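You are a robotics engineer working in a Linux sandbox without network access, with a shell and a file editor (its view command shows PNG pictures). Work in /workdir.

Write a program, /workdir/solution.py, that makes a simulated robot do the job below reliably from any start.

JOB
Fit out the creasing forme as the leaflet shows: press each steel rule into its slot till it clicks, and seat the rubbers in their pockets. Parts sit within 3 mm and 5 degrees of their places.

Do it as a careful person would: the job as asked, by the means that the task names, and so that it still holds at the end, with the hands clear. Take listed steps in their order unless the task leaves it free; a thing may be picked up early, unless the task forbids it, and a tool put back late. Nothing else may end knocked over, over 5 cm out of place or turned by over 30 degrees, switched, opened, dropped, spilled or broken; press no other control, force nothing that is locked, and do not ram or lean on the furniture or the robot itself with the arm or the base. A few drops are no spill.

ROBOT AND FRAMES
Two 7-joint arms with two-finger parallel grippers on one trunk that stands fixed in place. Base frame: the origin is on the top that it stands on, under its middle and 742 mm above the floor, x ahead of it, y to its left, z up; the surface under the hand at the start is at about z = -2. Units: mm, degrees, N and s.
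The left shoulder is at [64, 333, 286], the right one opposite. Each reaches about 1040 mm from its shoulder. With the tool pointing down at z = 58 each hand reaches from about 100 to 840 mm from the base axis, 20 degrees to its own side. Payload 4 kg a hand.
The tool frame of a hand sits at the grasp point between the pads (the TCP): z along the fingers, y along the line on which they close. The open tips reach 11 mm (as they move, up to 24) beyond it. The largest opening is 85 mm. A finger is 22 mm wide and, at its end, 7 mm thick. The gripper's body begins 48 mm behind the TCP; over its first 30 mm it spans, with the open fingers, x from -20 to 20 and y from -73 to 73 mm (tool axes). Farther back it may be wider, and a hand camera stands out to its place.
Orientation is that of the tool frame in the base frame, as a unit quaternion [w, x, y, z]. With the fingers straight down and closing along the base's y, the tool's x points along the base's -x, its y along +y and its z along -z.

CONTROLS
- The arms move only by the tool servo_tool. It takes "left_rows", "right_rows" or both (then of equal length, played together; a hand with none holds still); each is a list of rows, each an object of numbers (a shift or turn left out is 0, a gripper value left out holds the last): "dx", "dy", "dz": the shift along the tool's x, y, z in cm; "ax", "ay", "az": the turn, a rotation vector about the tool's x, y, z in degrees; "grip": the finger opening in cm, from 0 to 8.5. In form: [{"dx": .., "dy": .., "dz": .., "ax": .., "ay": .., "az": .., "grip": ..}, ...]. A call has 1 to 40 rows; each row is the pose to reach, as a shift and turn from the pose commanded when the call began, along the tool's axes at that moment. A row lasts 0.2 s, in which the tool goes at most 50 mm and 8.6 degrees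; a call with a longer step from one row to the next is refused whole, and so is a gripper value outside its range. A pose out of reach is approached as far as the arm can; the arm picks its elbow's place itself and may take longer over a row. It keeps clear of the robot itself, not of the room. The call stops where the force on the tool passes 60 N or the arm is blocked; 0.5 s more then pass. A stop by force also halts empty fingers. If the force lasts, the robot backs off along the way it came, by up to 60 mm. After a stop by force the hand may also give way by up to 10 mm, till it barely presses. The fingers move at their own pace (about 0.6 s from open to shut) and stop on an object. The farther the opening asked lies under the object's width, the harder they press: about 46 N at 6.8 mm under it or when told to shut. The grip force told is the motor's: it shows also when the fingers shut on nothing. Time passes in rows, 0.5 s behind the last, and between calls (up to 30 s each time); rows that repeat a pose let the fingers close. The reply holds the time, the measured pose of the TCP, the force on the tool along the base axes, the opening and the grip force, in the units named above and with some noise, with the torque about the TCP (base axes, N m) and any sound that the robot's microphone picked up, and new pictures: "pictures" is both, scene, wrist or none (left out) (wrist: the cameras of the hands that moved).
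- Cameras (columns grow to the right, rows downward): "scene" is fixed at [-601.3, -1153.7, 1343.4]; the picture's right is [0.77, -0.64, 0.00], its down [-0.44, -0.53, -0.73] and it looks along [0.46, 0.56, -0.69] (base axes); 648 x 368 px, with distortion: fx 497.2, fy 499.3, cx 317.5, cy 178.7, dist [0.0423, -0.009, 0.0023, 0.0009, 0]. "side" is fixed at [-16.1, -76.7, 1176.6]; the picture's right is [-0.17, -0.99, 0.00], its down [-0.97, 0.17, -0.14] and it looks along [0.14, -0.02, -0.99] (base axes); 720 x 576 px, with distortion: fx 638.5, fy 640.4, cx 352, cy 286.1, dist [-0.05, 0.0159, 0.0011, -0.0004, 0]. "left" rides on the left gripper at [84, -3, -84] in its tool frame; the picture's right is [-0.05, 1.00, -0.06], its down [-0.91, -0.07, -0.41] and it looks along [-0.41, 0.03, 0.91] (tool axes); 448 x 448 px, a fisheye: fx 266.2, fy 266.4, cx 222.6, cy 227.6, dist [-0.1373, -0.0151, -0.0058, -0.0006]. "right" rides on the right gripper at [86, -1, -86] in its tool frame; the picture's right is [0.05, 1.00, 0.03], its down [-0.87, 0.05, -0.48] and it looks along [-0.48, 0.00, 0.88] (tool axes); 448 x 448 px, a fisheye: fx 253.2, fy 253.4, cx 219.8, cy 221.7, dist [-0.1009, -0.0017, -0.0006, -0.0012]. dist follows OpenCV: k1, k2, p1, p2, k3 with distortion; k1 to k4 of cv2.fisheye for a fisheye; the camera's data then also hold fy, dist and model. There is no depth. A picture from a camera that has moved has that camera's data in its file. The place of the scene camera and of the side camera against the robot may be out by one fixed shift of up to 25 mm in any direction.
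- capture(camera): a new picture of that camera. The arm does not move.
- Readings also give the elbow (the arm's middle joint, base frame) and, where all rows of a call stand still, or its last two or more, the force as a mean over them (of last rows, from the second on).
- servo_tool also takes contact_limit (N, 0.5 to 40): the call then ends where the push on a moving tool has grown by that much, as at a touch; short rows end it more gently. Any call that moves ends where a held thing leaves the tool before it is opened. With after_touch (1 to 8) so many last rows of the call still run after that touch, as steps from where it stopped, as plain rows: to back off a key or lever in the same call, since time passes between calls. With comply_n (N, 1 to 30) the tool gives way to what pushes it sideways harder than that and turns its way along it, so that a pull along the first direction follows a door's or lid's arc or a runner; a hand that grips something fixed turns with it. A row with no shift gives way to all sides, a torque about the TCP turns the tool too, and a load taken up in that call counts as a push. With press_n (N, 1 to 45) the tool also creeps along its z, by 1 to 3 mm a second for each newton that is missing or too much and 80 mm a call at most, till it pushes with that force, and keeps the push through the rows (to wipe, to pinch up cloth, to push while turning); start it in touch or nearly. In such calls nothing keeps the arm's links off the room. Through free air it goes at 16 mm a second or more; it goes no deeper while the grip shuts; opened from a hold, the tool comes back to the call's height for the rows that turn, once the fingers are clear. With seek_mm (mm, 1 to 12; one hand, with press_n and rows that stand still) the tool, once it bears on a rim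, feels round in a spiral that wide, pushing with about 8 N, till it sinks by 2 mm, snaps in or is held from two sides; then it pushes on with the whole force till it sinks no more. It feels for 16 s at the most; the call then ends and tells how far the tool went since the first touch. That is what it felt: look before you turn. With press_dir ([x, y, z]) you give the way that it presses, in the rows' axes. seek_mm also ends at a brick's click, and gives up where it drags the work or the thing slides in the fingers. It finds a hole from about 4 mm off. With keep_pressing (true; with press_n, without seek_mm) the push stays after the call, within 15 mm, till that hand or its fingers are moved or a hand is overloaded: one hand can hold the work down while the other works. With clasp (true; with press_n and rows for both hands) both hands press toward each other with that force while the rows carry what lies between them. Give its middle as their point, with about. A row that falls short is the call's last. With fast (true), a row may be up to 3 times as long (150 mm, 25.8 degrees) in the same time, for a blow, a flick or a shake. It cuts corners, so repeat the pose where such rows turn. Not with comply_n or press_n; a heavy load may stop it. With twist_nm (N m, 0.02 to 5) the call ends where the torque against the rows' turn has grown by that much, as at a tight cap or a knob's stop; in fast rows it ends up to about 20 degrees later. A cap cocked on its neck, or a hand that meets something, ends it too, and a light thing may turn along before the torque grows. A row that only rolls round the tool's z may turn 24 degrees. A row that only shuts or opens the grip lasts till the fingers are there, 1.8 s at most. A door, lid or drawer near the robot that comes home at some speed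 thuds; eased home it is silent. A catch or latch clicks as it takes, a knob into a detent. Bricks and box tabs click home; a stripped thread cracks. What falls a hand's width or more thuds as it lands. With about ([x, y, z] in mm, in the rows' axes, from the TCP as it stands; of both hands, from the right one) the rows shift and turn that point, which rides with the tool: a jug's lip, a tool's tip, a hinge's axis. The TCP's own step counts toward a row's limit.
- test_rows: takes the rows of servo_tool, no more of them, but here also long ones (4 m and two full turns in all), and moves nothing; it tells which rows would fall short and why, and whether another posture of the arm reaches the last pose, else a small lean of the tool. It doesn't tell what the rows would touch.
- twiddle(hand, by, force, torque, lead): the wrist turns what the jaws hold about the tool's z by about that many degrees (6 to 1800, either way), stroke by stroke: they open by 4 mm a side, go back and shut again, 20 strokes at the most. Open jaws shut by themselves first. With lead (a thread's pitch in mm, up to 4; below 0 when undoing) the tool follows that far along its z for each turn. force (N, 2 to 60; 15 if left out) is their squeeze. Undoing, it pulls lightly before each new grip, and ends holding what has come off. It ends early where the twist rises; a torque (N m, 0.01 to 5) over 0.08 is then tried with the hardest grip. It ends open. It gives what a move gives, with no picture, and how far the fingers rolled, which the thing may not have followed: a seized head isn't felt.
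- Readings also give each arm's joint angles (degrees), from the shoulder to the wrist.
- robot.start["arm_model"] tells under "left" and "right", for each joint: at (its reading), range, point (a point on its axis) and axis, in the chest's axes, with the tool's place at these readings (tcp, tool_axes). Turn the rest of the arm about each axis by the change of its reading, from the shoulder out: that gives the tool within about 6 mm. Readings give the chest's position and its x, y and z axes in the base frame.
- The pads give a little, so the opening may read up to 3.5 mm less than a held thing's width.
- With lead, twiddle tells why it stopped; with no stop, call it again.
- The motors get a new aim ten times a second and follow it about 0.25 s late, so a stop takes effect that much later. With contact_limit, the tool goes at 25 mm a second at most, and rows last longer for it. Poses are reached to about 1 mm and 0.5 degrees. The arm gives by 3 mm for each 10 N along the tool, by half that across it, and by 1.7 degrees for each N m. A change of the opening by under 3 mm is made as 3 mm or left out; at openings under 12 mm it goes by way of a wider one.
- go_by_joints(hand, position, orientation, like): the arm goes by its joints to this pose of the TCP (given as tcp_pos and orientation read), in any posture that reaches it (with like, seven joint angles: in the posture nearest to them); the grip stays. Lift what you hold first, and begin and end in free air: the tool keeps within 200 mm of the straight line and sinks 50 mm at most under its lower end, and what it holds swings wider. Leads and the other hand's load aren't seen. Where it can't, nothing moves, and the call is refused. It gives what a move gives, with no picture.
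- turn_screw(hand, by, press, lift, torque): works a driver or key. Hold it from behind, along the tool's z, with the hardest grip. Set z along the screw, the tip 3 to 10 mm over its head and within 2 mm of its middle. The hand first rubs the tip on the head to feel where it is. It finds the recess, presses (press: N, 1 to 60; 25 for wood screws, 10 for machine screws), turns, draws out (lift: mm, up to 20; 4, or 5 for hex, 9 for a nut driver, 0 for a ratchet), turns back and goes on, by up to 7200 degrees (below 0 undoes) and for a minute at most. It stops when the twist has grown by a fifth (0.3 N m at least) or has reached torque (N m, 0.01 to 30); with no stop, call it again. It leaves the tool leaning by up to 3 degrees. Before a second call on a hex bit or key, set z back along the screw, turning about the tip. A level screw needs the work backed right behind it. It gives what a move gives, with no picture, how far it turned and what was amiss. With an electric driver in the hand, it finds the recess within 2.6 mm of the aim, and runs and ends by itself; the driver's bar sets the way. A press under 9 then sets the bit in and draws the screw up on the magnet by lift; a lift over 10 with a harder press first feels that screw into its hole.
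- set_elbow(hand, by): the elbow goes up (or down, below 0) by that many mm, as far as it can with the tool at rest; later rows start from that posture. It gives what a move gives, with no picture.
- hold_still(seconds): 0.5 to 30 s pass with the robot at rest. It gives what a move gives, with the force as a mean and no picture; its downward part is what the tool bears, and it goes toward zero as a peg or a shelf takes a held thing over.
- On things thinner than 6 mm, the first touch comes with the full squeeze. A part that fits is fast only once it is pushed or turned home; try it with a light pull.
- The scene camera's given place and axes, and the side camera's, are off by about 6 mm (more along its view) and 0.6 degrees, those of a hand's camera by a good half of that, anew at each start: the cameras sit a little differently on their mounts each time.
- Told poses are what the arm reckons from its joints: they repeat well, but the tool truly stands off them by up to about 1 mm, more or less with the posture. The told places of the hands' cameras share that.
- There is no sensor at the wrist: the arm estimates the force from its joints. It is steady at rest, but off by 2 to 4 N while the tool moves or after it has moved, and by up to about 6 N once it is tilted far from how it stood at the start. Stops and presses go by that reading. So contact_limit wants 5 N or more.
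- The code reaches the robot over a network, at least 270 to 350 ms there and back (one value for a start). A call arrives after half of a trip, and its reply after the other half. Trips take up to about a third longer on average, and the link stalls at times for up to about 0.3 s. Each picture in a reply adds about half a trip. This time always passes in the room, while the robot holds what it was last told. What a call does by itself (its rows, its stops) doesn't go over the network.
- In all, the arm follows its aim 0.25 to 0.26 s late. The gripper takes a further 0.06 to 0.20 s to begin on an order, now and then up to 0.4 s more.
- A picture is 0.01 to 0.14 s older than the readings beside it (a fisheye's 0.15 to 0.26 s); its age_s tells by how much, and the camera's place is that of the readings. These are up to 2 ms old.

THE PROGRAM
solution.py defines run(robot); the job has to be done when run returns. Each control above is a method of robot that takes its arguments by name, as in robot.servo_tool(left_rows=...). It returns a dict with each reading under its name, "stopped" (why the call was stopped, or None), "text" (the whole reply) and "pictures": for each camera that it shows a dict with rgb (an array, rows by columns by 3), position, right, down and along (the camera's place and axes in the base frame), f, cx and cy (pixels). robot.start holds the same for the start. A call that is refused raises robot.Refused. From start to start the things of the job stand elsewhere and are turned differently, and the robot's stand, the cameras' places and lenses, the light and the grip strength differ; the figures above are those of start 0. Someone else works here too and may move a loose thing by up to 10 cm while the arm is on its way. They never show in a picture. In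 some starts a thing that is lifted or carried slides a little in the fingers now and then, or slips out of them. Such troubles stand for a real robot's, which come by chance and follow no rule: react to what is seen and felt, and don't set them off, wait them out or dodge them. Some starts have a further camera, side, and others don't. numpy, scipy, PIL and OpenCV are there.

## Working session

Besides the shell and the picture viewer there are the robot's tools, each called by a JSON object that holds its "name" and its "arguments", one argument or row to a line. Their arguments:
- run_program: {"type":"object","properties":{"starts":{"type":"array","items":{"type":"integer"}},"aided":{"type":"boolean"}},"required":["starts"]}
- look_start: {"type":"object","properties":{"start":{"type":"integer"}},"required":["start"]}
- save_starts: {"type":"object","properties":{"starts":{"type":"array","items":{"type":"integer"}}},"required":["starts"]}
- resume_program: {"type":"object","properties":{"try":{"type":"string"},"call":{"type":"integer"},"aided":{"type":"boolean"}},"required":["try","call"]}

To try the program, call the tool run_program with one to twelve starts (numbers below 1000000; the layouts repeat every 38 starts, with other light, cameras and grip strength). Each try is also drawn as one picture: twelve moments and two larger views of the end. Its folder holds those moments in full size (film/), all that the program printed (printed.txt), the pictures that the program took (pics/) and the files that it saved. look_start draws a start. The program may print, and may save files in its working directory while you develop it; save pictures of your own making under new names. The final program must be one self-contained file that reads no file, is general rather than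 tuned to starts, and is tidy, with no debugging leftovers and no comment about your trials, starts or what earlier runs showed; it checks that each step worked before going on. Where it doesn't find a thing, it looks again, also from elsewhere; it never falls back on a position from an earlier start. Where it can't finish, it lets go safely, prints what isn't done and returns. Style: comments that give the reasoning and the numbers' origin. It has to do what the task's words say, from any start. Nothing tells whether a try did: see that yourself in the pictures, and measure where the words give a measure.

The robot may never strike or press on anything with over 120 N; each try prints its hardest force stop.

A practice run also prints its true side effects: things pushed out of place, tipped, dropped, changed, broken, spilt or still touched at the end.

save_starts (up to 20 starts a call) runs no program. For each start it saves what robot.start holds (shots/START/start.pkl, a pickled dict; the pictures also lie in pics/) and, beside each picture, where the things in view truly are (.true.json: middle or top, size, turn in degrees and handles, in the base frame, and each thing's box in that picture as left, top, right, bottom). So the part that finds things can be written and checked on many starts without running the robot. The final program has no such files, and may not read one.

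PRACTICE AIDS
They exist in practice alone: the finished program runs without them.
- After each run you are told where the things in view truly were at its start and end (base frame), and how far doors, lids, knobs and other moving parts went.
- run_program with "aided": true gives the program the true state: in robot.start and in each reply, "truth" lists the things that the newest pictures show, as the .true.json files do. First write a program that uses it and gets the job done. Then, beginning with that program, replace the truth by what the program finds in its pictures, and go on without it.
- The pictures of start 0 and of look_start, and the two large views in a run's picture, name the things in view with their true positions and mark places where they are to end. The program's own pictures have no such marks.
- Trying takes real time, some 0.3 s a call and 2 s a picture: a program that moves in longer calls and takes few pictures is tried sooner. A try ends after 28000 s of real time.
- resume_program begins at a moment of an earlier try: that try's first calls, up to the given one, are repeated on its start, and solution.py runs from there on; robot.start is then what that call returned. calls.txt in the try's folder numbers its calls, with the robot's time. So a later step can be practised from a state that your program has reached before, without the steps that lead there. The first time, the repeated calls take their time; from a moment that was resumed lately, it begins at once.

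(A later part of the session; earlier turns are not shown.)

```bash
cd /workdir && python3 final.py && wc solution.py && sed -n 1,330p solution.py
```

```text
1981 lines; over 100: 91 over 110: 0 over 120: 0
unused ['_', '__init__', 'run']
  1981  13731 103565 solution.py
"""Fits out a creasing forme in the leaflet's order: twelve steel rules, then six rubbers.

Each hand's camera is calibrated on the forme's slots, and the forme's height is felt. Every part
is looked at again just before it is gripped, and is felt into its seat. A rule counts as done
when it has clicked, a rubber when it has been measured in its pocket by eye and by touch. A part
that was moved or has slipped is searched for and taken up as it lies; a rule that lies flat is
righted by passing it to the other hand.

Units are mm, degrees and N, in the base frame. Costs only rank choices: 1 is a small drawback,
and 10 a last resort.
"""
import collections
import itertools

import cv2
import numpy as np
from scipy import ndimage
from scipy.optimize import least_squares
from scipy.spatial.transform import Rotation

UP = np.array([0.0, 0.0, 1.0])


class Trouble(Exception):
    """A step didn't work out."""


# ---------------------------------------------------------------- geometry

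def turn(vector):
    """Rotation matrix of a rotation vector in degrees."""
    return Rotation.from_rotvec(np.asarray(vector, float), degrees=True).as_matrix()


def turn_of(matrix):
    """Rotation vector, in degrees, of a rotation matrix."""
    return Rotation.from_matrix(matrix).as_rotvec(degrees=True)


def about_z(yaw):
    c, s = np.cos(np.radians(yaw)), np.sin(np.radians(yaw))
    return np.array([[c, -s, 0.0], [s, c, 0.0], [0.0, 0.0, 1.0]])


def heading(yaw):
    return about_z(yaw)[:, 0]


def yaw_of(vector):
    return np.degrees(np.arctan2(vector[1], vector[0]))


def wrap(angle, period=360.0):
    return (angle + period / 2) % period - period / 2


def norm(vector):
    return np.linalg.norm(vector, axis=-1)


class View:
    """A picture with its lens and its place (axes: columns right, down, along)."""

    def __init__(self, picture, screens=()):
        self.rgb = picture["rgb"].astype(np.float32)
        self.screens = list(screens)  # the parts of the hand that stand in the picture
        self.focal = np.array([picture["f"], picture.get("fy", picture["f"])])
        self.centre = np.array([picture["cx"], picture["cy"]])
        self.dist = np.r_[picture.get("dist", []), np.zeros(5)]
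        self.fisheye = picture.get("model") == "fisheye"
        self.told_place = self.place = np.array(picture["position"], float)
        axes = np.array([picture["right"], picture["down"], picture["along"]], float).T
        self.told_axes = self.axes = Rotation.from_matrix(axes).as_matrix()

    def correct(self, mount):
        """Applies the camera's error on its bracket: shift and turn in its own axes."""
        self.place = self.told_place + self.told_axes @ mount[:3]
        self.axes = self.told_axes @ turn(mount[3:])
        return self

    def pixels(self, points):
        """Where points show; those outside the lens's field land far off the picture."""
        x, y, z = np.moveaxis((np.asarray(points) - self.place) @ self.axes, -1, 0)
        k = self.dist
        radius = np.hypot(x, y) + 1e-9
        angle = np.arctan2(radius, z)
        if self.fisheye:
            a2 = angle ** 2
            gain = angle * (1 + a2 * (k[0] + a2 * (k[1] + a2 * (k[2] + a2 * k[3])))) / radius
            u, v = x * gain, y * gain
        else:
            a, b = x / np.maximum(z, 1e-3), y / np.maximum(z, 1e-3)
            r2 = a * a + b * b
            gain = 1 + r2 * (k[0] + r2 * (k[1] + r2 * k[4]))
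            u = a * gain + 2 * k[2] * a * b + k[3] * (r2 + 2 * a * a)
            v = b * gain + k[2] * (r2 + 2 * b * b) + 2 * k[3] * a * b
        inside = angle < (1.08 if self.fisheye else 0.9)
        return np.where(inside[..., None], np.stack([u, v], -1) * self.focal + self.centre, -1e3)

    def sample(self, points, image=None):
        """The picture's values at points in space; NaN where it doesn't show them."""
        image = self.rgb if image is None else image
        at = self.pixels(points).astype(np.float32)
        flat = at.reshape(-1, at.shape[-2], 2)
        values = cv2.remap(image, flat, None, cv2.INTER_LINEAR, borderValue=(np.nan,) * 4)
        return values.reshape(at.shape[:-1] + image.shape[2:])

    def grain(self, points, direction):
        """Millimetres per pixel at points, along a direction."""
        return 1 / np.maximum(norm(self.pixels(points + direction) - self.pixels(points)), 0.05)

    def shows(self, points, screens, margin=0.0):
        """Whether points lie in the picture with nothing known in front of them."""
        at = self.pixels(points)
        shown = ((at > 0) & (at < np.array(self.rgb.shape[1::-1]) - 1)).all(-1)
        for screen in [*screens, *self.screens]:
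            shown &= ~screen.hides(self.place, points, margin)
        return shown


class Box:
    """A cuboid: a part, a rack or an obstacle."""

    def __init__(self, centre, axes, size, kind=None):
        self.centre, self.axes, self.size = np.array(centre, float), axes, np.array(size, float)
        self.kind = kind
        self.yaw = yaw_of(axes[:, 0])
        self.bottom, self.top = self.centre[2] + np.array([-0.5, 0.5]) * (abs(axes[2]) @ self.size)

    def local(self, points):
        return (points - self.centre) @ self.axes

    def distance(self, points):
        """Distance from the surface, below zero inside."""
        beyond = abs(self.local(points)) - self.size / 2
        return norm(np.maximum(beyond, 0)) + np.minimum(beyond.max(-1), 0)

    def hides(self, eye, points, margin=0.0):
        """Whether the sight lines from the eye to the points pass through the box."""
        start, way = self.local(eye), (points - eye) @ self.axes + 1e-9
        edge = np.sign(way) * (self.size / 2 + margin)
        enter, leave = ((-edge - start) / way).max(-1), ((edge - start) / way).min(-1)
        return np.maximum(enter, 0) < np.minimum(leave, 1)

    def moved(self, shift, yaw=0.0):
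        return Box(self.centre + shift, about_z(yaw) @ self.axes, self.size, self.kind)

    def rolled(self, angle):
        """The same solid, with its axes named anew by quarter turns about its length."""
        roll = turn([angle, 0, 0])
        return Box(self.centre, self.axes @ roll, abs(self.size @ roll), self.kind)

    def resting(self):
        """The same solid, described so that its z points up."""
        return max(map(self.rolled, (0, 90, 180, 270)), key=lambda box: box.axes[2, 2])

    def levelled(self):
        """A side that seems to slope by less than 7 mm and 18 degrees is in truth lying flat."""
        axes = self.axes
        for k in range(3):
            slope = axes[2, k]
            if abs(slope) < min(0.3, 7 / self.size[k]):
                hinge = np.cross(UP, axes[:, k])
                axes = turn(np.degrees(np.arcsin(slope)) * hinge / norm(hinge)) @ axes
        return Box(self.centre, axes, self.size, self.kind)

    def is_under(self, point):
        return self.hides(point + 100 * UP, point - 100 * UP)


class Rod:
    """A cylinder with round ends, as an obstacle."""

    def __init__(self, start, end, radius):
        self.start, self.way, self.radius = np.array(start, float), np.subtract(end, start), radius
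        self.top = max(start[2], end[2]) + radius

    def distance(self, points):
        share = np.clip((points - self.start) @ self.way / (self.way @ self.way), 0, 1)
        return norm(points - self.start - share[..., None] * self.way) - self.radius


def plan_grid(z, step, xs=(-80, 1080), ys=(-850, 850)):
    """Points of a level plane; by default all of the bench that the hands reach."""
    x, y = np.meshgrid(np.arange(*xs, step), np.arange(*ys, step), indexing="ij")
    return np.stack([x, y, np.full(x.shape, z)], -1)


def blobs(mask, grid, least, most):
    """The grid points of each connected patch whose number of cells is in the range."""
    labels, _ = ndimage.label(mask)
    patches = (grid[cut][labels[cut] == n] for n, cut in enumerate(ndimage.find_objects(labels), 1))
    return [points for points in patches if least <= len(points) <= most]


def steepest(profiles):
    """For each row, where it rises most (to a fraction of a sample) and its slope there."""
    slopes = ndimage.gaussian_filter1d(profiles, 2.5, axis=1, order=1, mode="nearest")
    last = slopes.shape[1] - 1
    peak = np.clip(slopes.argmax(1), 1, last - 1)
    before, top, after = (slopes[np.arange(len(slopes)), peak + k] for k in (-1, 0, 1))
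    fraction = np.clip(0.5 * (before - after) / np.minimum(before - 2 * top + after, -1e-6), -1, 1)
    return peak + fraction, top * ((peak > 2) & (peak < last - 2))


def robust_fit(misses, spread, noise=0.4):
    """The change, of about the given spreads, that best removes misses in spite of outliers."""
    spread = np.array(spread, float)

    def terms(x, tolerance):
        miss = misses(x * spread) / tolerance
        return np.r_[np.sign(miss) * np.sqrt(np.log1p(miss ** 2)), x]
    x = np.zeros(len(spread))
    for tolerance in (5 * noise, noise):
        x = least_squares(terms, x, args=(tolerance,), xtol=1e-4, ftol=1e-5).x
    return x * spread


def narrow_in(score, guesses, spread, keep=15):
    """A random search that scatters ever closer round its best rows: (the best one, its score)."""
    chance = np.random.default_rng(0)
    for share in (1, 1, 0.7, 0.5, 0.3, 0.2, 0.1, 0):
        scores = np.concatenate([score(rows) for rows in np.array_split(guesses, len(guesses) // 5000 + 1)])
        best = guesses[np.argsort(-scores)[:keep]]
        draws = best[np.arange(20 * keep) % len(best)]
        guesses = np.vstack([best, draws + share * chance.normal(0, spread, draws.shape)])
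    return best[0], scores.max()


# ---------------------------------------------------------------- the forme

# The kit at its nominal size, in mm; one common scale, measured on the forme, applies to all.
# The forme is a carton blank with panels 72 and 48 wide and 100 high. Its origin is the middle
# of the third long slot from the left, on the top face, x along that slot towards the leaflet.
SIZE = {"long": (92, 2, 23.3), "medium": (64, 2, 23.3), "short": (40, 2, 23.3),
        "red": (50, 12, 16), "green": (36, 12, 16)}
SEATS = {"long": [(0, y, 0) for y in (120, 48, 0, -72)],
         "medium": [(98, 84, 90), (50, 84, 90), (-50, -36, 90), (-98, -36, 90)],
         "short": [(50, 24, 90), (-50, 24, 90), (50, -96, 90), (-50, -96, 90)],
         "red": [(0, y, 0) for y in (84, 24, -36, -96)],
         "green": [(74, 84, 90), (-74, -36, 90)]}
RULES, RUBBERS = ("long", "medium", "short"), ("red", "green")  # the leaflet's steps 2 to 6
NAME = {kind: kind + (" rule" if kind in RULES else " rubber") for kind in SEATS}
BOARD_THICKNESS, SLOT_DEPTH, POCKET_DEPTH = 18.0, 12.0, 3.0


def forme_probes():
    """Places where two facing edges of an opening can be measured: one row for each pair."""
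    rows = []
    for kind, seats in SEATS.items():
        width = SIZE[kind][1] + 0.7  # with the part's play
        for seat in seats:
            along, across = heading(seat[2]), heading(seat[2] + 90)
            # A bridge parts each long slot in two.
            pieces = [(25.1, 42.8), (-25.1, 42.8)] if kind == "long" else [(0, SIZE[kind][0] + 0.8)]
            for shift, length in pieces:
                middle = np.r_[seat[:2], 0] + shift * along
                rows.append((seat, middle, along, length / 2, 0.2 * width * across))
                for step in np.linspace(6 - length / 2, length / 2 - 6, int(length // 10)):
                    rows.append((seat, middle + step * along, across, width / 2, 4 * along))
    seats, *columns = zip(*rows)
    return (seats, *map(np.array, columns))


PROBE_SEAT, PROBE_MIDDLE, PROBE_NORMAL, PROBE_HALF, PROBE_BREADTH = forme_probes()


class Forme:
    def __init__(self, pose):
        self.pose = np.array(pose, float)
        self.origin, self.yaw, self.scale = self.pose[:3], self.pose[3], self.pose[4]
        self.table = self.origin[2] - BOARD_THICKNESS * self.scale

    def point(self, x, y, z=0.0):
        return self.origin + self.scale * about_z(self.yaw) @ [x, y, z]

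    def size(self, kind):
        return self.scale * np.array(SIZE[kind], float)

    def boxes(self):
        """The board, and the steel plate with its bolts that shows at both ends."""
        axes = about_z(self.yaw)
        return [Box(self.point(0, 6, -9), axes, self.scale * np.array([250, 292, 18])),
                Box(self.point(0, 6, -15), axes, self.scale * np.array([250, 326, 6]))]

    def bench(self):
        """The forme is bolted squarely to the middle of the bench; nothing beyond counts as a part."""
        return Box(self.point(0, 0, -BOARD_THICKNESS), about_z(self.yaw), [770, 1200, 40])

    def surroundings(self):
        """Shelves, stacks and trucks may stand behind the bench and beside it."""
        axes = about_z(self.yaw)
        blocks = [((980, 0, 0), (1000, 4000, 560))] + [((0, y, 0), (4000, 1000, 560)) for y in (1380, -1380)]
        return [Box(self.origin + axes @ centre, axes, size) for centre, size in blocks]

    def seated(self, kind, seat):
        """Where a part is when it is home in a seat."""
        depth = SLOT_DEPTH if kind in RULES else POCKET_DEPTH
        return Box(self.point(*seat[:2], SIZE[kind][2] / 2 - depth),
                   about_z(self.yaw + seat[2]), self.size(kind), kind)

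    def measure(self, view, reach, filled=()):
        """Finds the openings' edges within reach (mm) of where this pose puts them.

        Edges count only in facing pairs at the right distance: that cancels the bias of blur
        and rejects whatever stands in front. Gives probe numbers, camera rays and mm per pixel.
        """
        axes = about_z(self.yaw)
        middle = self.origin + self.scale * PROBE_MIDDLE @ axes.T
        normal, half = PROBE_NORMAL @ axes.T, PROBE_HALF * self.scale
        breadth = np.linspace(-1, 1, 9)[:, None, None, None] * (PROBE_BREADTH @ axes.T)[:, None]
        grain = view.grain(middle, normal)
        step = (reach + 2 * grain) / 20
        offsets = half[:, None] + np.arange(-20, 21) * step[:, None]
        grey = view.rgb @ np.float32([0.6, 0.4, 0.0])
        good, found = grain < 2.5, []
        for sign in (1, -1):
            points = middle[:, None] + sign * offsets[..., None] * normal[:, None] + breadth
            profile = np.nan_to_num(view.sample(points, grey)).mean(0)
            index, slope = steepest(profile)
            wood = np.percentile(profile[:, -1], 75)
            good &= (slope * grain / step > 0.08 * wood) & (profile[:, -1] > 0.55 * wood)
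            found.append(half + (index - 20) * step)
        good &= abs(found[0] + found[1] - 2 * half) < 0.6 + 1.2 * grain
        ends = np.stack([middle + found[0][:, None] * normal, middle - found[1][:, None] * normal], 1)
        good &= [seat not in filled for seat in PROBE_SEAT]
        return np.flatnonzero(good), (ends[good] - view.place) @ view.axes, grain[good]

    def misses(self, view, measured):
        """By how many pixels the measured openings miss this pose."""
```

```bash
cd /workdir && grep -n -i -E "truth|debug|open\(|pickle|imwrite|save|start [0-9]|trial|earlier run|TODO|print\(" solution.py; sed -n 1500,1760p solution.py
```

```text
158:        """A side that seems to slope by less than 7 mm and 18 degrees is in truth lying flat."""
685:    # The notch marks a long rule's foot. The others look alike both ways, so that is left to trial.
1352:                    print(f"The {side} hand isn't ready yet: {trouble}")
1949:                print(f"Setback with a {NAME[kind]}: {trouble}")
1978:            print(f"Stopped: {trouble}.")
1981:    print(f"Not done: {undone}." if undone else "All rules are clicked in and all rubbers seated.")
        self.picking, self.holding = ((side.axes @ position, side.axes @ axes) for position, axes in poses)
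        shares = np.linspace(-0.475, 0.475, 20)[:, None]
        face = (shares[:, None] * breadth * heading(yaw) + shares * self.height * UP) @ side.axes.T
        x, _, z = np.moveaxis((face - self.holding[0]) @ self.holding[1], -1, 0)
        area = np.mean((abs(x) < 11) & (z < tip_reach(self.width) + 2 * self.pinch)) * breadth * self.height
        area *= 8 if self.pinch else 1  # sharp edges bite into the pads
        # Little of the pads on the part is a weak hold, a lean towards the camera spoils its view,
        # and a roll twists the part where it stands.
        self.cost = (120 / area if area > 18 else np.inf) + max(pitch / 18, -pitch / 9) + 18 / slack
        self.cost += abs(shift) / (20 if self.pinch else 8) + abs(roll) / (2 if part.kind in RULES else 4)
        if part.kind in RUBBERS and not self.serves_seat:
            self.cost += DETOUR * (2 if quarter % 180 else 1)

    def pose(self, part, picking=False):
        """The tool's pose for a pose of the part."""
        position, axes = self.picking if picking else self.holding
        return part.centre + part.axes @ position, part.axes @ axes

    def load(self):
        """Balls in the tool frame that fill out the held part."""
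        line = np.linspace(-0.5, 0.5, 5)[:, None] * [self.size[0] - 12, 0, 0]
        return np.c_[(line - self.holding[0]) @ self.holding[1], np.full(5, 14)]

    def crowding_at(self, part, neighbours):
        """The fingers need room both open and shut; in a pinch they may sink further than planned."""
        return crowding(self.pose(part, True), neighbours, self.opening + 2 * self.pinch, self.width)

    def part_in(self, arm):
        """The part's pose where an arm holds it."""
        axes = arm.axes @ self.holding[1].T
        return Box(arm.position - axes @ self.holding[0], axes, self.size, self.kind)


def crowding(pose, neighbours, *openings):
    """A cost for how near fingers and hand come to other things; endless if they would touch."""
    fingers = clearance(np.vstack([*map(finger_balls, openings)]), *pose, neighbours)
    hand = fingers > 0.3 and clearance(hand_balls(openings[0]), *pose, neighbours)
    return np.inf if hand < 2 else max(0.0, 2.5 - fingers) * 1.5 + max(0.0, 1 - hand / 8)


def ways_to_grip(part):
    """Rows of quarter, yaw, pitch, roll, shift along the pads, and slack of the opening."""
    pitches, length = (0, 10, 20, 30, 45, -10, -20, -30), part.size[0]
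    if part.kind in RUBBERS:
        # A rubber on its side is righted on its way: the hand leans one way first, then the other.
        # Without room for that, it is first lifted out as it lies.
        quarters = [quarter for quarter, least in ((0, -0.3), (180, -0.3), (90, 0.5), (270, 0.5))
                    if part.rolled(quarter).axes[2, 2] > least]
        shifts = (length / 2 - 3) * np.array([0, 0.5, -0.5, 1, -1])
        pitches += (60,)
        by_sides = quarters, (0, 180), pitches, (0, 10, -10, 20, -20), shifts, (12, 6)
        by_ends = quarters, (90, 270), pitches, [0], (0, 3, -3, 6, -6, 10, -10), (12, 6)
        return [*itertools.product(*by_sides), *itertools.product(*by_ends)]
    if abs(part.axes[2, 0]) > 0.7:  # a rule on its end is taken beside its foot, for the other hand
        shifts = length / 2 - 14, 14 - length / 2
        return itertools.product([180], (0, 180), (90, 70, -90, -70), [0], shifts, [12])
    quarter = max((0, 90, 180, 270), key=lambda angle: part.rolled(angle).axes[2, 2])
    if quarter % 180 == 0:
        return itertools.product([quarter], (0, 180), pitches, (0, 3, -3, 6, -6, 9, -9, 13, -13), [0], [12])
    # A flat rule is pinched by its ends or near one of them, which leaves its middle to the other
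    # hand. The hand leans so that one corner of each pad is lowest, 10 mm from the pad's middle.
    # That corner has to meet the rule's edge: if it is beyond the rule, the pad rides up onto it.
    corners = [(yaw, sign * (length / 2 - inset))
               for yaw in (0, 180) for sign in (1, -1) for inset in (5, 11, 18)]
    corners += [(yaw, corner) for yaw in (90, 270) for corner in (6, 0, -6) if length < 72]
    return [(quarter, yaw, pitch, 0, corner + 10 * np.sign(pitch), slack)
            for yaw, corner in corners for pitch in (8, -8, 20) for slack in (10, 6)]


def grips_for(part, ways, neighbours):
    """The grips for which there is room where the part is, as (cost, grip), cheapest first."""
    grips = [grip for grip in (Grip(part, *way) for way in ways) if np.isfinite(grip.cost)]
    rated = [(grip.cost + grip.crowding_at(part, neighbours), grip) for grip in grips]
    return sorted((choice for choice in rated if np.isfinite(choice[0])), key=lambda choice: choice[0])


def reach_for(arm, pose, opening, carried_from=None):
    """(Cost, joints) to hover over a pose and go down to it, or None."""
    return arm.posture_for([pose[0] + HOVER * UP, pose[0]], pose[1], opening, carried_from)


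def easiest_seat(cell, arm, grip, carried_from=None):
    """For a part in this grip: (cost, joints over the seat, seat, half turn or none), or None."""
    choices = []
    for seat in cell.free_seats(grip.kind):
        home = arm.forme.seated(grip.kind, seat)
        # A loose part on the forme is taken first, so it is the one in the hand by then.
        neighbours = [box for box in cell.neighbours(home) if box not in cell.things(grip.kind)]
        for flip in (0, 180):
            pose = grip.pose(home.moved(0, flip).rolled(grip.quarter))
            cost = crowding(pose, neighbours, grip.width + 5)
            found = np.isfinite(cost) and reach_for(arm, pose, grip.opening, carried_from)
            if found:
                choices.append((cost + found[0], found[1], seat, flip))
    return min(choices, key=lambda choice: choice[0], default=None)


def counter_grips(rule, held):
    """The grips on a rule's top edge that one hand's fingers leave to the other hand."""
    ways = itertools.product([0], (0, 180), (0, 30), [0], (0, 6, -6, 12, -12), (26, 12))
    return grips_for(rule, ways, hand_boxes(*held.pose(rule), held.width))


def onward_cost(cell, arm, grip, part, joints):
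    """What it costs to get a gripped part to a seat, to the other hand or onto the bench."""
    if part.kind in RULES and not grip.serves_seat:
        return min((cost for cost, _ in counter_grips(part, grip)), default=np.inf)
    if not grip.serves_seat:
        return 0.0
    found = easiest_seat(cell, arm, grip, joints)
    return found[0] if found else np.inf if part.kind in RULES else DETOUR


def plan_pick(cell, part, penalty):
    """The easiest (cost, arm, grip, joints over the part) that leads on to a free seat, or None."""
    best = None
    grips = grips_for(part, ways_to_grip(part), cell.neighbours(part))
    for (cost, grip), arm in itertools.product(grips, cell.ready_arms()):
        bound = best[0] - 0.5 if best else np.inf
        cost += 0.5 * arm.parked + penalty(part, arm, grip)
        pick = cost < bound and reach_for(arm, grip.pose(part, True), grip.opening)
        if not pick or cost + pick[0] >= bound:
            continue
        cost += pick[0] + onward_cost(cell, arm, grip, part, pick[1])
        if cost < bound + 0.5:
            best = cost, arm, grip, pick[1]
    return best


def plan_hand_over(cell, giver, held, taker):
    """The taker's grip on a rule, the giver's joints, and the taker's 12 cm short of the rule."""
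    rule, best = held.part_in(giver), (np.inf, None, None, None)
    tried = set()
    for cost, grip in counter_grips(rule, held):
        seat = (grip.yaw, grip.pitch) not in tried and easiest_seat(cell, taker, grip)
        tried.add((grip.yaw, grip.pitch))
        position, axes = grip.pose(rule)
        offset, turned = (position - giver.position) @ giver.axes, giver.axes.T @ axes
        # Both hands reach these low places between the shoulders in many directions.
        for axes, place in itertools.product(Rotation.random(300, random_state=0).as_matrix() if seat else [],
                                             np.array([[300, 0, 130], [380, 0, 170], [330, 0, 260]])):
            if max(axes[2, 2], (axes @ turned)[2, 2]) > 0.2:
                continue
            at, other = place + axes @ offset, axes @ turned
            gives = giver.posture_for([place, place - 100 * axes[:, 2]], axes, held.opening)
            takes = gives and taker.posture_for([at - 120 * other[:, 2], at], other, grip.opening)
            total = cost + seat[0] + gives[0] + takes[0] + place[2] / 100 if takes else np.inf
            if total >= best[0]:
                continue
            if taker.room_around(takes[1], hand_balls(14), body(giver.side, gives[1])) > 0:
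                best = total, grip, gives[1], takes[1]
    if best[1] is None:
        raise Trouble("the hands find no way to pass a rule")
    return best[1:]


def plan_setting_aside(cell, arm, grip):
    """Rows of cost, position and axes for the tool that stand its rubber on an open bit of bench."""
    neighbours = cell.neighbours(grip.part_in(arm), np.inf)
    spots = np.array([cell.forme.point(x, y, -BOARD_THICKNESS)
                      for x in range(-240, 161, 40) for y in range(-440, 441, 40)])
    room = np.min([thing.distance(spots) for thing in neighbours if thing.top > cell.forme.table + 1], 0)
    stretch = norm((spots - SHOULDER @ MIRROR[arm.side])[:, :2])
    costs = np.maximum(100 - room, 0) / 10 + abs(stretch - 420) / 100 + norm(spots - arm.position) / 300
    standing = Box(grip.height / 2 * UP, np.eye(3), grip.size).rolled(-grip.quarter)
    poses = [(costs[n], grip.pose(standing.moved(spots[n], yaw)))
             for n in costs.argsort()[:12] for yaw in range(0, 360, 45)]
    return [(cost + crowding(pose, neighbours, grip.opening), *pose) for cost, pose in poses]


def plan_drag(cell, part, failed):
    """The shift that best takes a part to where a grip fits, or the next best after failed ones."""
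    lying, neighbours = part.resting(), cell.neighbours(part)
    foot = np.r_[part.centre[:2], part.bottom]
    rim = [(x, y, 0) for x in np.linspace(-0.5, 0.5, 9) for y in (-0.5, 0, 0.5)]
    rim = foot + 3 * UP + (rim * lying.size) @ lying.axes.T * [1, 1, 0]
    walls = [box for box in neighbours if box.top > foot[2] + 3] + cell.leaflet
    choices = []
    for yaw, length in itertools.product(range(0, 360, 30), (10, 20, 35, 55, 85, 120)):
        shift = length * heading(part.yaw + yaw)
        path = rim + np.linspace(0, shift, length // 2)[:, None]
        room = np.min([wall.distance(path) for wall in walls], (0, 2))
        blocked = room.min() < min(room[0], 2) - 1
        falls = min(box.distance(foot + shift) for box in neighbours) > 4
        nearer = norm(foot - cell.forme.origin) - norm(foot + shift - cell.forme.origin)
        choices.append((20 * blocked + 2 * falls + length / 60 - min(room[-1], 25) / 4 - nearer / 100, shift))
    shifts = [shift for _, shift in sorted(choices, key=lambda choice: choice[0])]
    grips = [grip for _, grip in grips_for(part, ways_to_grip(part), cell.tall_things()[-1:])]
    useful = (shift for shift in shifts[:24]
              if any(np.isfinite(grip.crowding_at(part.moved(shift), neighbours)) for grip in grips))
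    return next(itertools.islice(itertools.chain(useful, shifts), failed, None))


# ---------------------------------------------------------------- the job

TRIES = 15  # for one part; after a slip it may take several to drag it clear and right it


class Job:
    def __init__(self, robot):
        self.robot, self.cell = robot, Cell(robot)
        self.arm = None  # the one that last dealt with the present part
        self.leeway = dict.fromkeys(RACK_SIZE, 42.0)  # of the 50 mm that a rack may end out of place
        self.tried = []  # every try for the present seat: (the part's place, arm, grip or None for a drag)

    def tries_at(self, part):
        return [(arm, grip) for place, arm, grip in self.tried if norm(place - part.centre) < 12]

    def penalty(self, part, arm, grip):
        """Steers away from what has failed with a part that is still at the same place."""
        return sum(0.5 * (old_arm is arm) + 0.7 * (old.yaw == grip.yaw) + 0.7 * (old.pitch == grip.pitch)
                   for old_arm, old in self.tries_at(part) if old)

    def take(self, offer, arm, grip, joints):
        """Looks at a part once more from right above it, grips it and lifts it."""
        cell, self.arm = self.cell, arm
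        # The fingers may hide a part from here. That is no loss if it was only just searched out.
        failures = len(self.tries_at(offer.part))
        searched_out = failures > 0 or not offer.slot and cell.sighted[offer.thing][1] == 0
        self.tried.append((offer.part.centre, arm, grip))
        cell.make_room_for(arm)
        arm.grip(grip.opening)
        arm.travel(joints)
        # Should anything go amiss from here on, the thing has to be found anew.
        del cell.sighted[offer.thing]
        known = offer.thing.moved((arm.forme.table - cell.forme.table) * UP)
        seen = refit(arm.look(), known, cell.screens(arm.forme)) or (searched_out and known)
        if failures % 2 and not offer.slot:  # one picture can misplace a part that leans
            seen = known
        if not seen:
            raise Trouble("a part isn't seen where it was")
        part = racked_rules(seen)[offer.slot[1]] if offer.slot else seen
        position, axes = grip.pose(part, True)
        out = UP - axes[2, 1] * axes[:, 1]  # upwards in the plane of the pads
        arm.settle(position + (grip.depth + 8) * out, axes, contact_limit=10)
        on_support = grip.pinch and arm.touch(position - 6 * out, axes)
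        if not grip.pinch:
            arm.settle(position, axes, 3, contact_limit=10)
        if offer.slot:
            cell.emptied.add(offer.slot)
        arm.grip(grip.width - 4.5)  # the hardest grip on a rule's faces, two thirds of it on a rubber
        if not arm.holds or abs(arm.opening - grip.width) > 2.5:
            raise Trouble("the fingers missed a part")
        if offer.slot:
            cell.record(arm, seen)
        if on_support:  # then the tips span the rule's thickness, whatever the camera said
            position = position + ((arm.position - position) @ out + part.size[1]) * out
        # The pads centre the part; along them it stays as the hand happened to stand.
        error = (arm.position - position) @ axes * [1, 0, 1]
        grip.holding = grip.holding[0] + grip.holding[1] @ error, grip.holding[1]
        arm.load = grip.load()
        twisted = offer.slot and abs(grip.roll) > 3
        if twisted:
            seen, position, axes = self.untwist(arm, grip, part, seen)
        for height, step in ((14, 3), (HOVER, 10)):
            if arm.move(position + height * UP, axes, step)["stopped"] or not arm.holds:
                raise Trouble("a part slipped as it was lifted")
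        if twisted and not refit(arm.look(), seen, cell.screens(arm.forme)):
            raise Trouble("a rack came up with its rule")

    def untwist(self, arm, grip, rule, rack):
```

```bash
cd /workdir && sed -n 1760,1981p solution.py
```

```text
    def untwist(self, arm, grip, rule, rack):
        """A rule that is twisted in its slot jams and lifts the rack; a slot leaves it about 4 degrees.

        So the fingers first swing in under the wrist, and the rack slides along with them.
        Gives the rack and the tool's pose after that.
        """
        (start, start_axes), (end, end_axes) = grip.pose(rule, True), grip.pose(rule)
        shift = WRIST_TO_TCP * (end_axes - start_axes)[:, 2] * [1, 1, 0]
        share = min(1.0, self.leeway[rack.kind] / norm(shift))
        self.leeway[rack.kind] -= share * norm(shift)
        position = start + share * (end + shift - start)
        axes = start_axes @ turn(share * turn_of(start_axes.T @ end_axes))
        arm.move(position, axes, 3, contact_limit=10)
        self.cell.forget(rack.kind)
        self.cell.record(arm, rack.moved(share * shift))
        return rack.moved(share * shift), position, axes

    def hand_over(self, giver, held):
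        """Passes a rule that was picked up flat or upside down to the other hand, by its top edge."""
        taker = self.cell.arms[OTHER[giver.side]]
        if not taker.forme:
            raise Trouble("it takes both hands to right a rule")
        grip, gives, takes = plan_hand_over(self.cell, giver, held, taker)
        taker.grip(grip.opening)
        giver.travel(gives)
        taker.travel(takes)
        position, axes = grip.pose(held.part_in(giver))
        waiting = taker.position
        try:
            taker.settle(position - 25 * axes[:, 2], axes, contact_limit=10)
            taker.settle(position, axes, 3, contact_limit=10)
            taker.grip(0)
        finally:
            if not taker.holds:
                taker.move(waiting)
                self.cell.make_room_for(giver)
        if not taker.holds:
            raise Trouble("the other hand missed a rule")
        self.arm, taker.load = taker, grip.load()
        giver.grip(held.opening)
        giver.move(giver.position - 100 * giver.axes[:, 2], step=10)
        self.cell.make_room_for(taker)
        return taker, grip

    def press_home(self, arm, position):
        """Pushes on a rule till it clicks, or till the fingers slip on past where they should end."""
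        # A push fit takes up to about 42 N, the reading may be 6 N off, and at 60 N the robot stops.
        for force in (18, 28, 36, 42, 47, 51, 54, 54):
            if not arm.clicked and arm.position[2] > position[2] - 2.5:
                arm.bear(force)
        arm.ease()
        arm.bear(3)

    def put(self, arm, grip):
        """Carries a part to the easiest free seat, feels it in and presses it home."""
        cell, kind = self.cell, grip.kind
        found = arm.holds and easiest_seat(cell, arm, grip, arm.joints)
        if not found:
            raise Trouble("a part can't be brought to a seat")
        _, joints, seat, flip = found
        arm.travel(joints)
        # The arm's own error changes with its posture, so the forme is measured again from here.
        forme = arm.forme.fitted(arm.look(), [0.4, 0.4, 0.01, 0.1, 1e-4], (2, 1.5), cell.filled)
        home = forme.seated(kind, seat)
        position, axes = grip.pose(home.moved(0, flip).rolled(grip.quarter))
        depth = forme.scale * (SLOT_DEPTH if kind in RULES else POCKET_DEPTH)
        arm.settle(position + (depth + 6) * UP, axes, contact_limit=10)
        arm.clicked = False
        arm.touch(position - 3 * UP, axes)
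        # A part may have slid down in the fingers, so sinking also tells that it has gone in.
        first = proud = arm.position[2] - position[2]
        for width in (4, 8):
            if arm.holds and proud > 0.45 * depth and first - proud < 0.5 * depth:
                arm.press(12, seek_mm=width)
                proud = arm.position[2] - position[2]
        entered = proud < 0.7 * depth or first - proud > 0.5 * depth
        if not arm.holds or kind in RULES and not entered:
            raise Trouble("a part didn't get into its seat")
        if kind in RULES:
            self.press_home(arm, position)
        else:
            arm.press(12)
            arm.ease()
        arm.release(grip.width + (12 if kind in RULES else 5))
        if kind in RULES and not arm.clicked:
            self.press_on_edge(arm, home.moved(0, flip), grip)
        if kind in RULES and not arm.clicked:
            cell.record(arm, home.rolled(180))
            raise Trouble("a rule doesn't click, so it is taken to be upside down")
        if not entered:
            raise Trouble("a rubber wasn't felt to sink into its pocket")
        cell.filled[seat] = home

    def press_on_edge(self, arm, rule, grip):
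        """A rule may slide up between the pads under the push; one finger's end on it can't slip."""
        arm.grip(0)
        top = np.r_[rule.centre[:2], rule.top]
        position, axes = poking(top + 2.5 * rule.axes[:, 1], rule.yaw + grip.yaw, grip.pitch)
        arm.settle(position + 12 * UP, axes, contact_limit=10)
        if arm.touch(position - 4 * UP, axes):
            self.press_home(arm, position)
        arm.move(position + HOVER * UP, axes, 10)

    def set_aside(self, arm, grip):
        """Puts a rubber down in the open, where it can be gripped afresh."""
        position, axes = arm.go_easiest(plan_setting_aside(self.cell, arm, grip), HOVER)
        arm.settle(position + 10 * UP, axes, contact_limit=10)
        arm.touch(position - 4 * UP, axes)
        arm.release(grip.opening)
        self.cell.search(grip.kind, grip.part_in(arm).centre)

    def drag(self, part):
        """Draws a loose part that no grip fits into the open, under the shut fingertips."""
        cell, neighbours = self.cell, self.cell.neighbours(part)
        shift = plan_drag(cell, part, sum(grip is None for _, grip in self.tries_at(part)))
        self.tried.append((part.centre, None, None))
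        top = part.centre + UP / max(abs(part.axes[2]) / part.size * 2)
        sides = np.delete(part.axes * part.size, abs(part.axes[2] / part.size).argmax(), axis=1)
        poses = [(pitch / 10 + 6 * norm(shares), poking(top + sides @ shares, part.yaw + yaw, pitch))
                 for shares in itertools.product((0.1, -0.1, 0.35, -0.35), (0, 0.2, -0.2))
                 for yaw in range(0, 360, 45) for pitch in (0, 20, 45)]
        choices = [(cost + crowding((position + UP, axes), neighbours, 0), position, axes)
                   for cost, (position, axes) in poses]
        arms = [arm for arm in cell.ready_arms(top)
                if any(np.isfinite(choice[0]) and reach_for(arm, choice[1:], 0) for choice in choices)]
        del cell.sighted[part]
        if not arms:
            raise Trouble("a part is out of reach")
        arm = self.arm = arms[0]
        cell.make_room_for(arm)
        arm.grip(0)
        position, axes = arm.go_easiest(choices, HOVER)
        arm.settle(position + 12 * UP, axes, contact_limit=10)
        if arm.touch(position - 10 * UP, axes):
            arm.bear(6)
            arm.move(arm.aim[0] + 1.15 * shift, step=3, contact_limit=15)  # the part lags a little
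        arm.back_off()
        cell.search(part.kind, arm.position)

    def fit_one(self, kind):
        """One try at bringing a part of a kind to a seat, or at least a step nearer to that."""
        cell = self.cell
        offers = cell.offers(kind)
        # What has fallen goes first, as it may cover a seat or be in the way at a rack.
        offers = [offer for offer in offers if kind in RULES and not offer.slot
                  or cell.forme.boxes()[0].is_under(offer.part.centre)] or offers
        # A loose part that has got away three times at one place is better tried at another.
        plans = [(plan_pick(cell, offer.part, self.penalty), offer) for offer in offers
                 if offer.slot or len(self.tries_at(offer.part)) % 4 < 3]
        plans = [(plan, offer) for plan, offer in plans if plan]
        if not plans:
            if offers[0].slot:
                raise Trouble("no hand can take a rule from its rack")
            return self.drag(offers[0].part)
        # The most awkward part goes while it has the most seats to choose from.
        (_, arm, grip, joints), offer = max(plans, key=lambda choice: choice[0][0] - 3 * choice[0][1].parked)
        self.take(offer, arm, grip, joints)
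        if kind in RUBBERS and not (grip.serves_seat and easiest_seat(cell, arm, grip)):
            return self.set_aside(arm, grip)
        if not grip.serves_seat:
            arm, grip = self.hand_over(arm, grip)
        self.put(arm, grip)

    def let_go(self):
        """Sets down whatever a hand still holds, and takes the hands clear of the work."""
        for arm in self.cell.arms.values():
            if arm.parked:
                continue
            if arm.holds:
                arm.move(np.r_[arm.position[:2], self.cell.forme.table], step=3, contact_limit=6)
                arm.grip(arm.opening + 8)
            arm.back_off()

    def withdraw(self):
        for arm in self.cell.arms.values():
            self.cell.make_room_for(arm)

    def fill_a_seat(self, kind):
        """Fits one part of a kind. After a setback, the part is looked for and tried again."""
        cell, done, self.tried = self.cell, len(self.cell.filled), []
        for _ in range(TRIES):
            if not cell.offers(kind):
                cell.search(kind)
            if not cell.offers(kind):
                raise Trouble(f"a {NAME[kind]} can't be found")
            self.arm = None
            try:
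                self.fit_one(kind)
            except (Trouble, self.robot.Refused) as trouble:
                print(f"Setback with a {NAME[kind]}: {trouble}")
                near = self.arm and self.arm.position + 25 * self.arm.axes[:, 2]
                self.let_go()
                cell.search(kind, near)
            if len(cell.filled) > done:
                return
        raise Trouble(f"too many setbacks with a {NAME[kind]}")

    def fit_all(self):
        """The leaflet's steps in their order; rubbers aren't clicked in, so they are measured."""
        cell = self.cell
        cell.survey()
        for _ in range(len(SEATS) + 4):
            kinds = [kind for kind in RULES + RUBBERS if cell.free_seats(kind)]
            if not kinds:
                return
            cell.search(kinds[0])
            while cell.free_seats(kinds[0]):
                self.fill_a_seat(kinds[0])
            if kinds[0] in RUBBERS:
                cell.inspect_rubbers()


def run(robot):
    job = Job(robot)
    for stage in (job.fit_all, job.let_go, job.withdraw):
        try:
            stage()
        except Exception as trouble:  # whatever it is, the hands still have to let go
            print(f"Stopped: {trouble}.")
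    left = {kind: len(job.cell.free_seats(kind)) for kind in SEATS}
    undone = ", ".join(f"{count} x {NAME[kind]}" for kind, count in left.items() if count)
    print(f"Not done: {undone}." if undone else "All rules are clicked in and all rubbers seated.")
```

```bash
cd /workdir && grep -rn "left to trial" src/ && sed -i 's/so that is left to trial\./so only the click tells./' src/* && python3 final.py && grep -n "only the click" solution.py && python3 -c "import solution" && md5sum solution.py
```

```text
src/c3_strays.py:91:    # The notch marks a long rule's foot. The others look alike both ways, so that is left to trial.
1981 lines; over 100: 91 over 110: 0 over 120: 0
unused ['_', '__init__', 'run']
685:    # The notch marks a long rule's foot. The others look alike both ways, so only the click tells.
6218e3b60bf53506e81c5c17f1a8083f  solution.py
```

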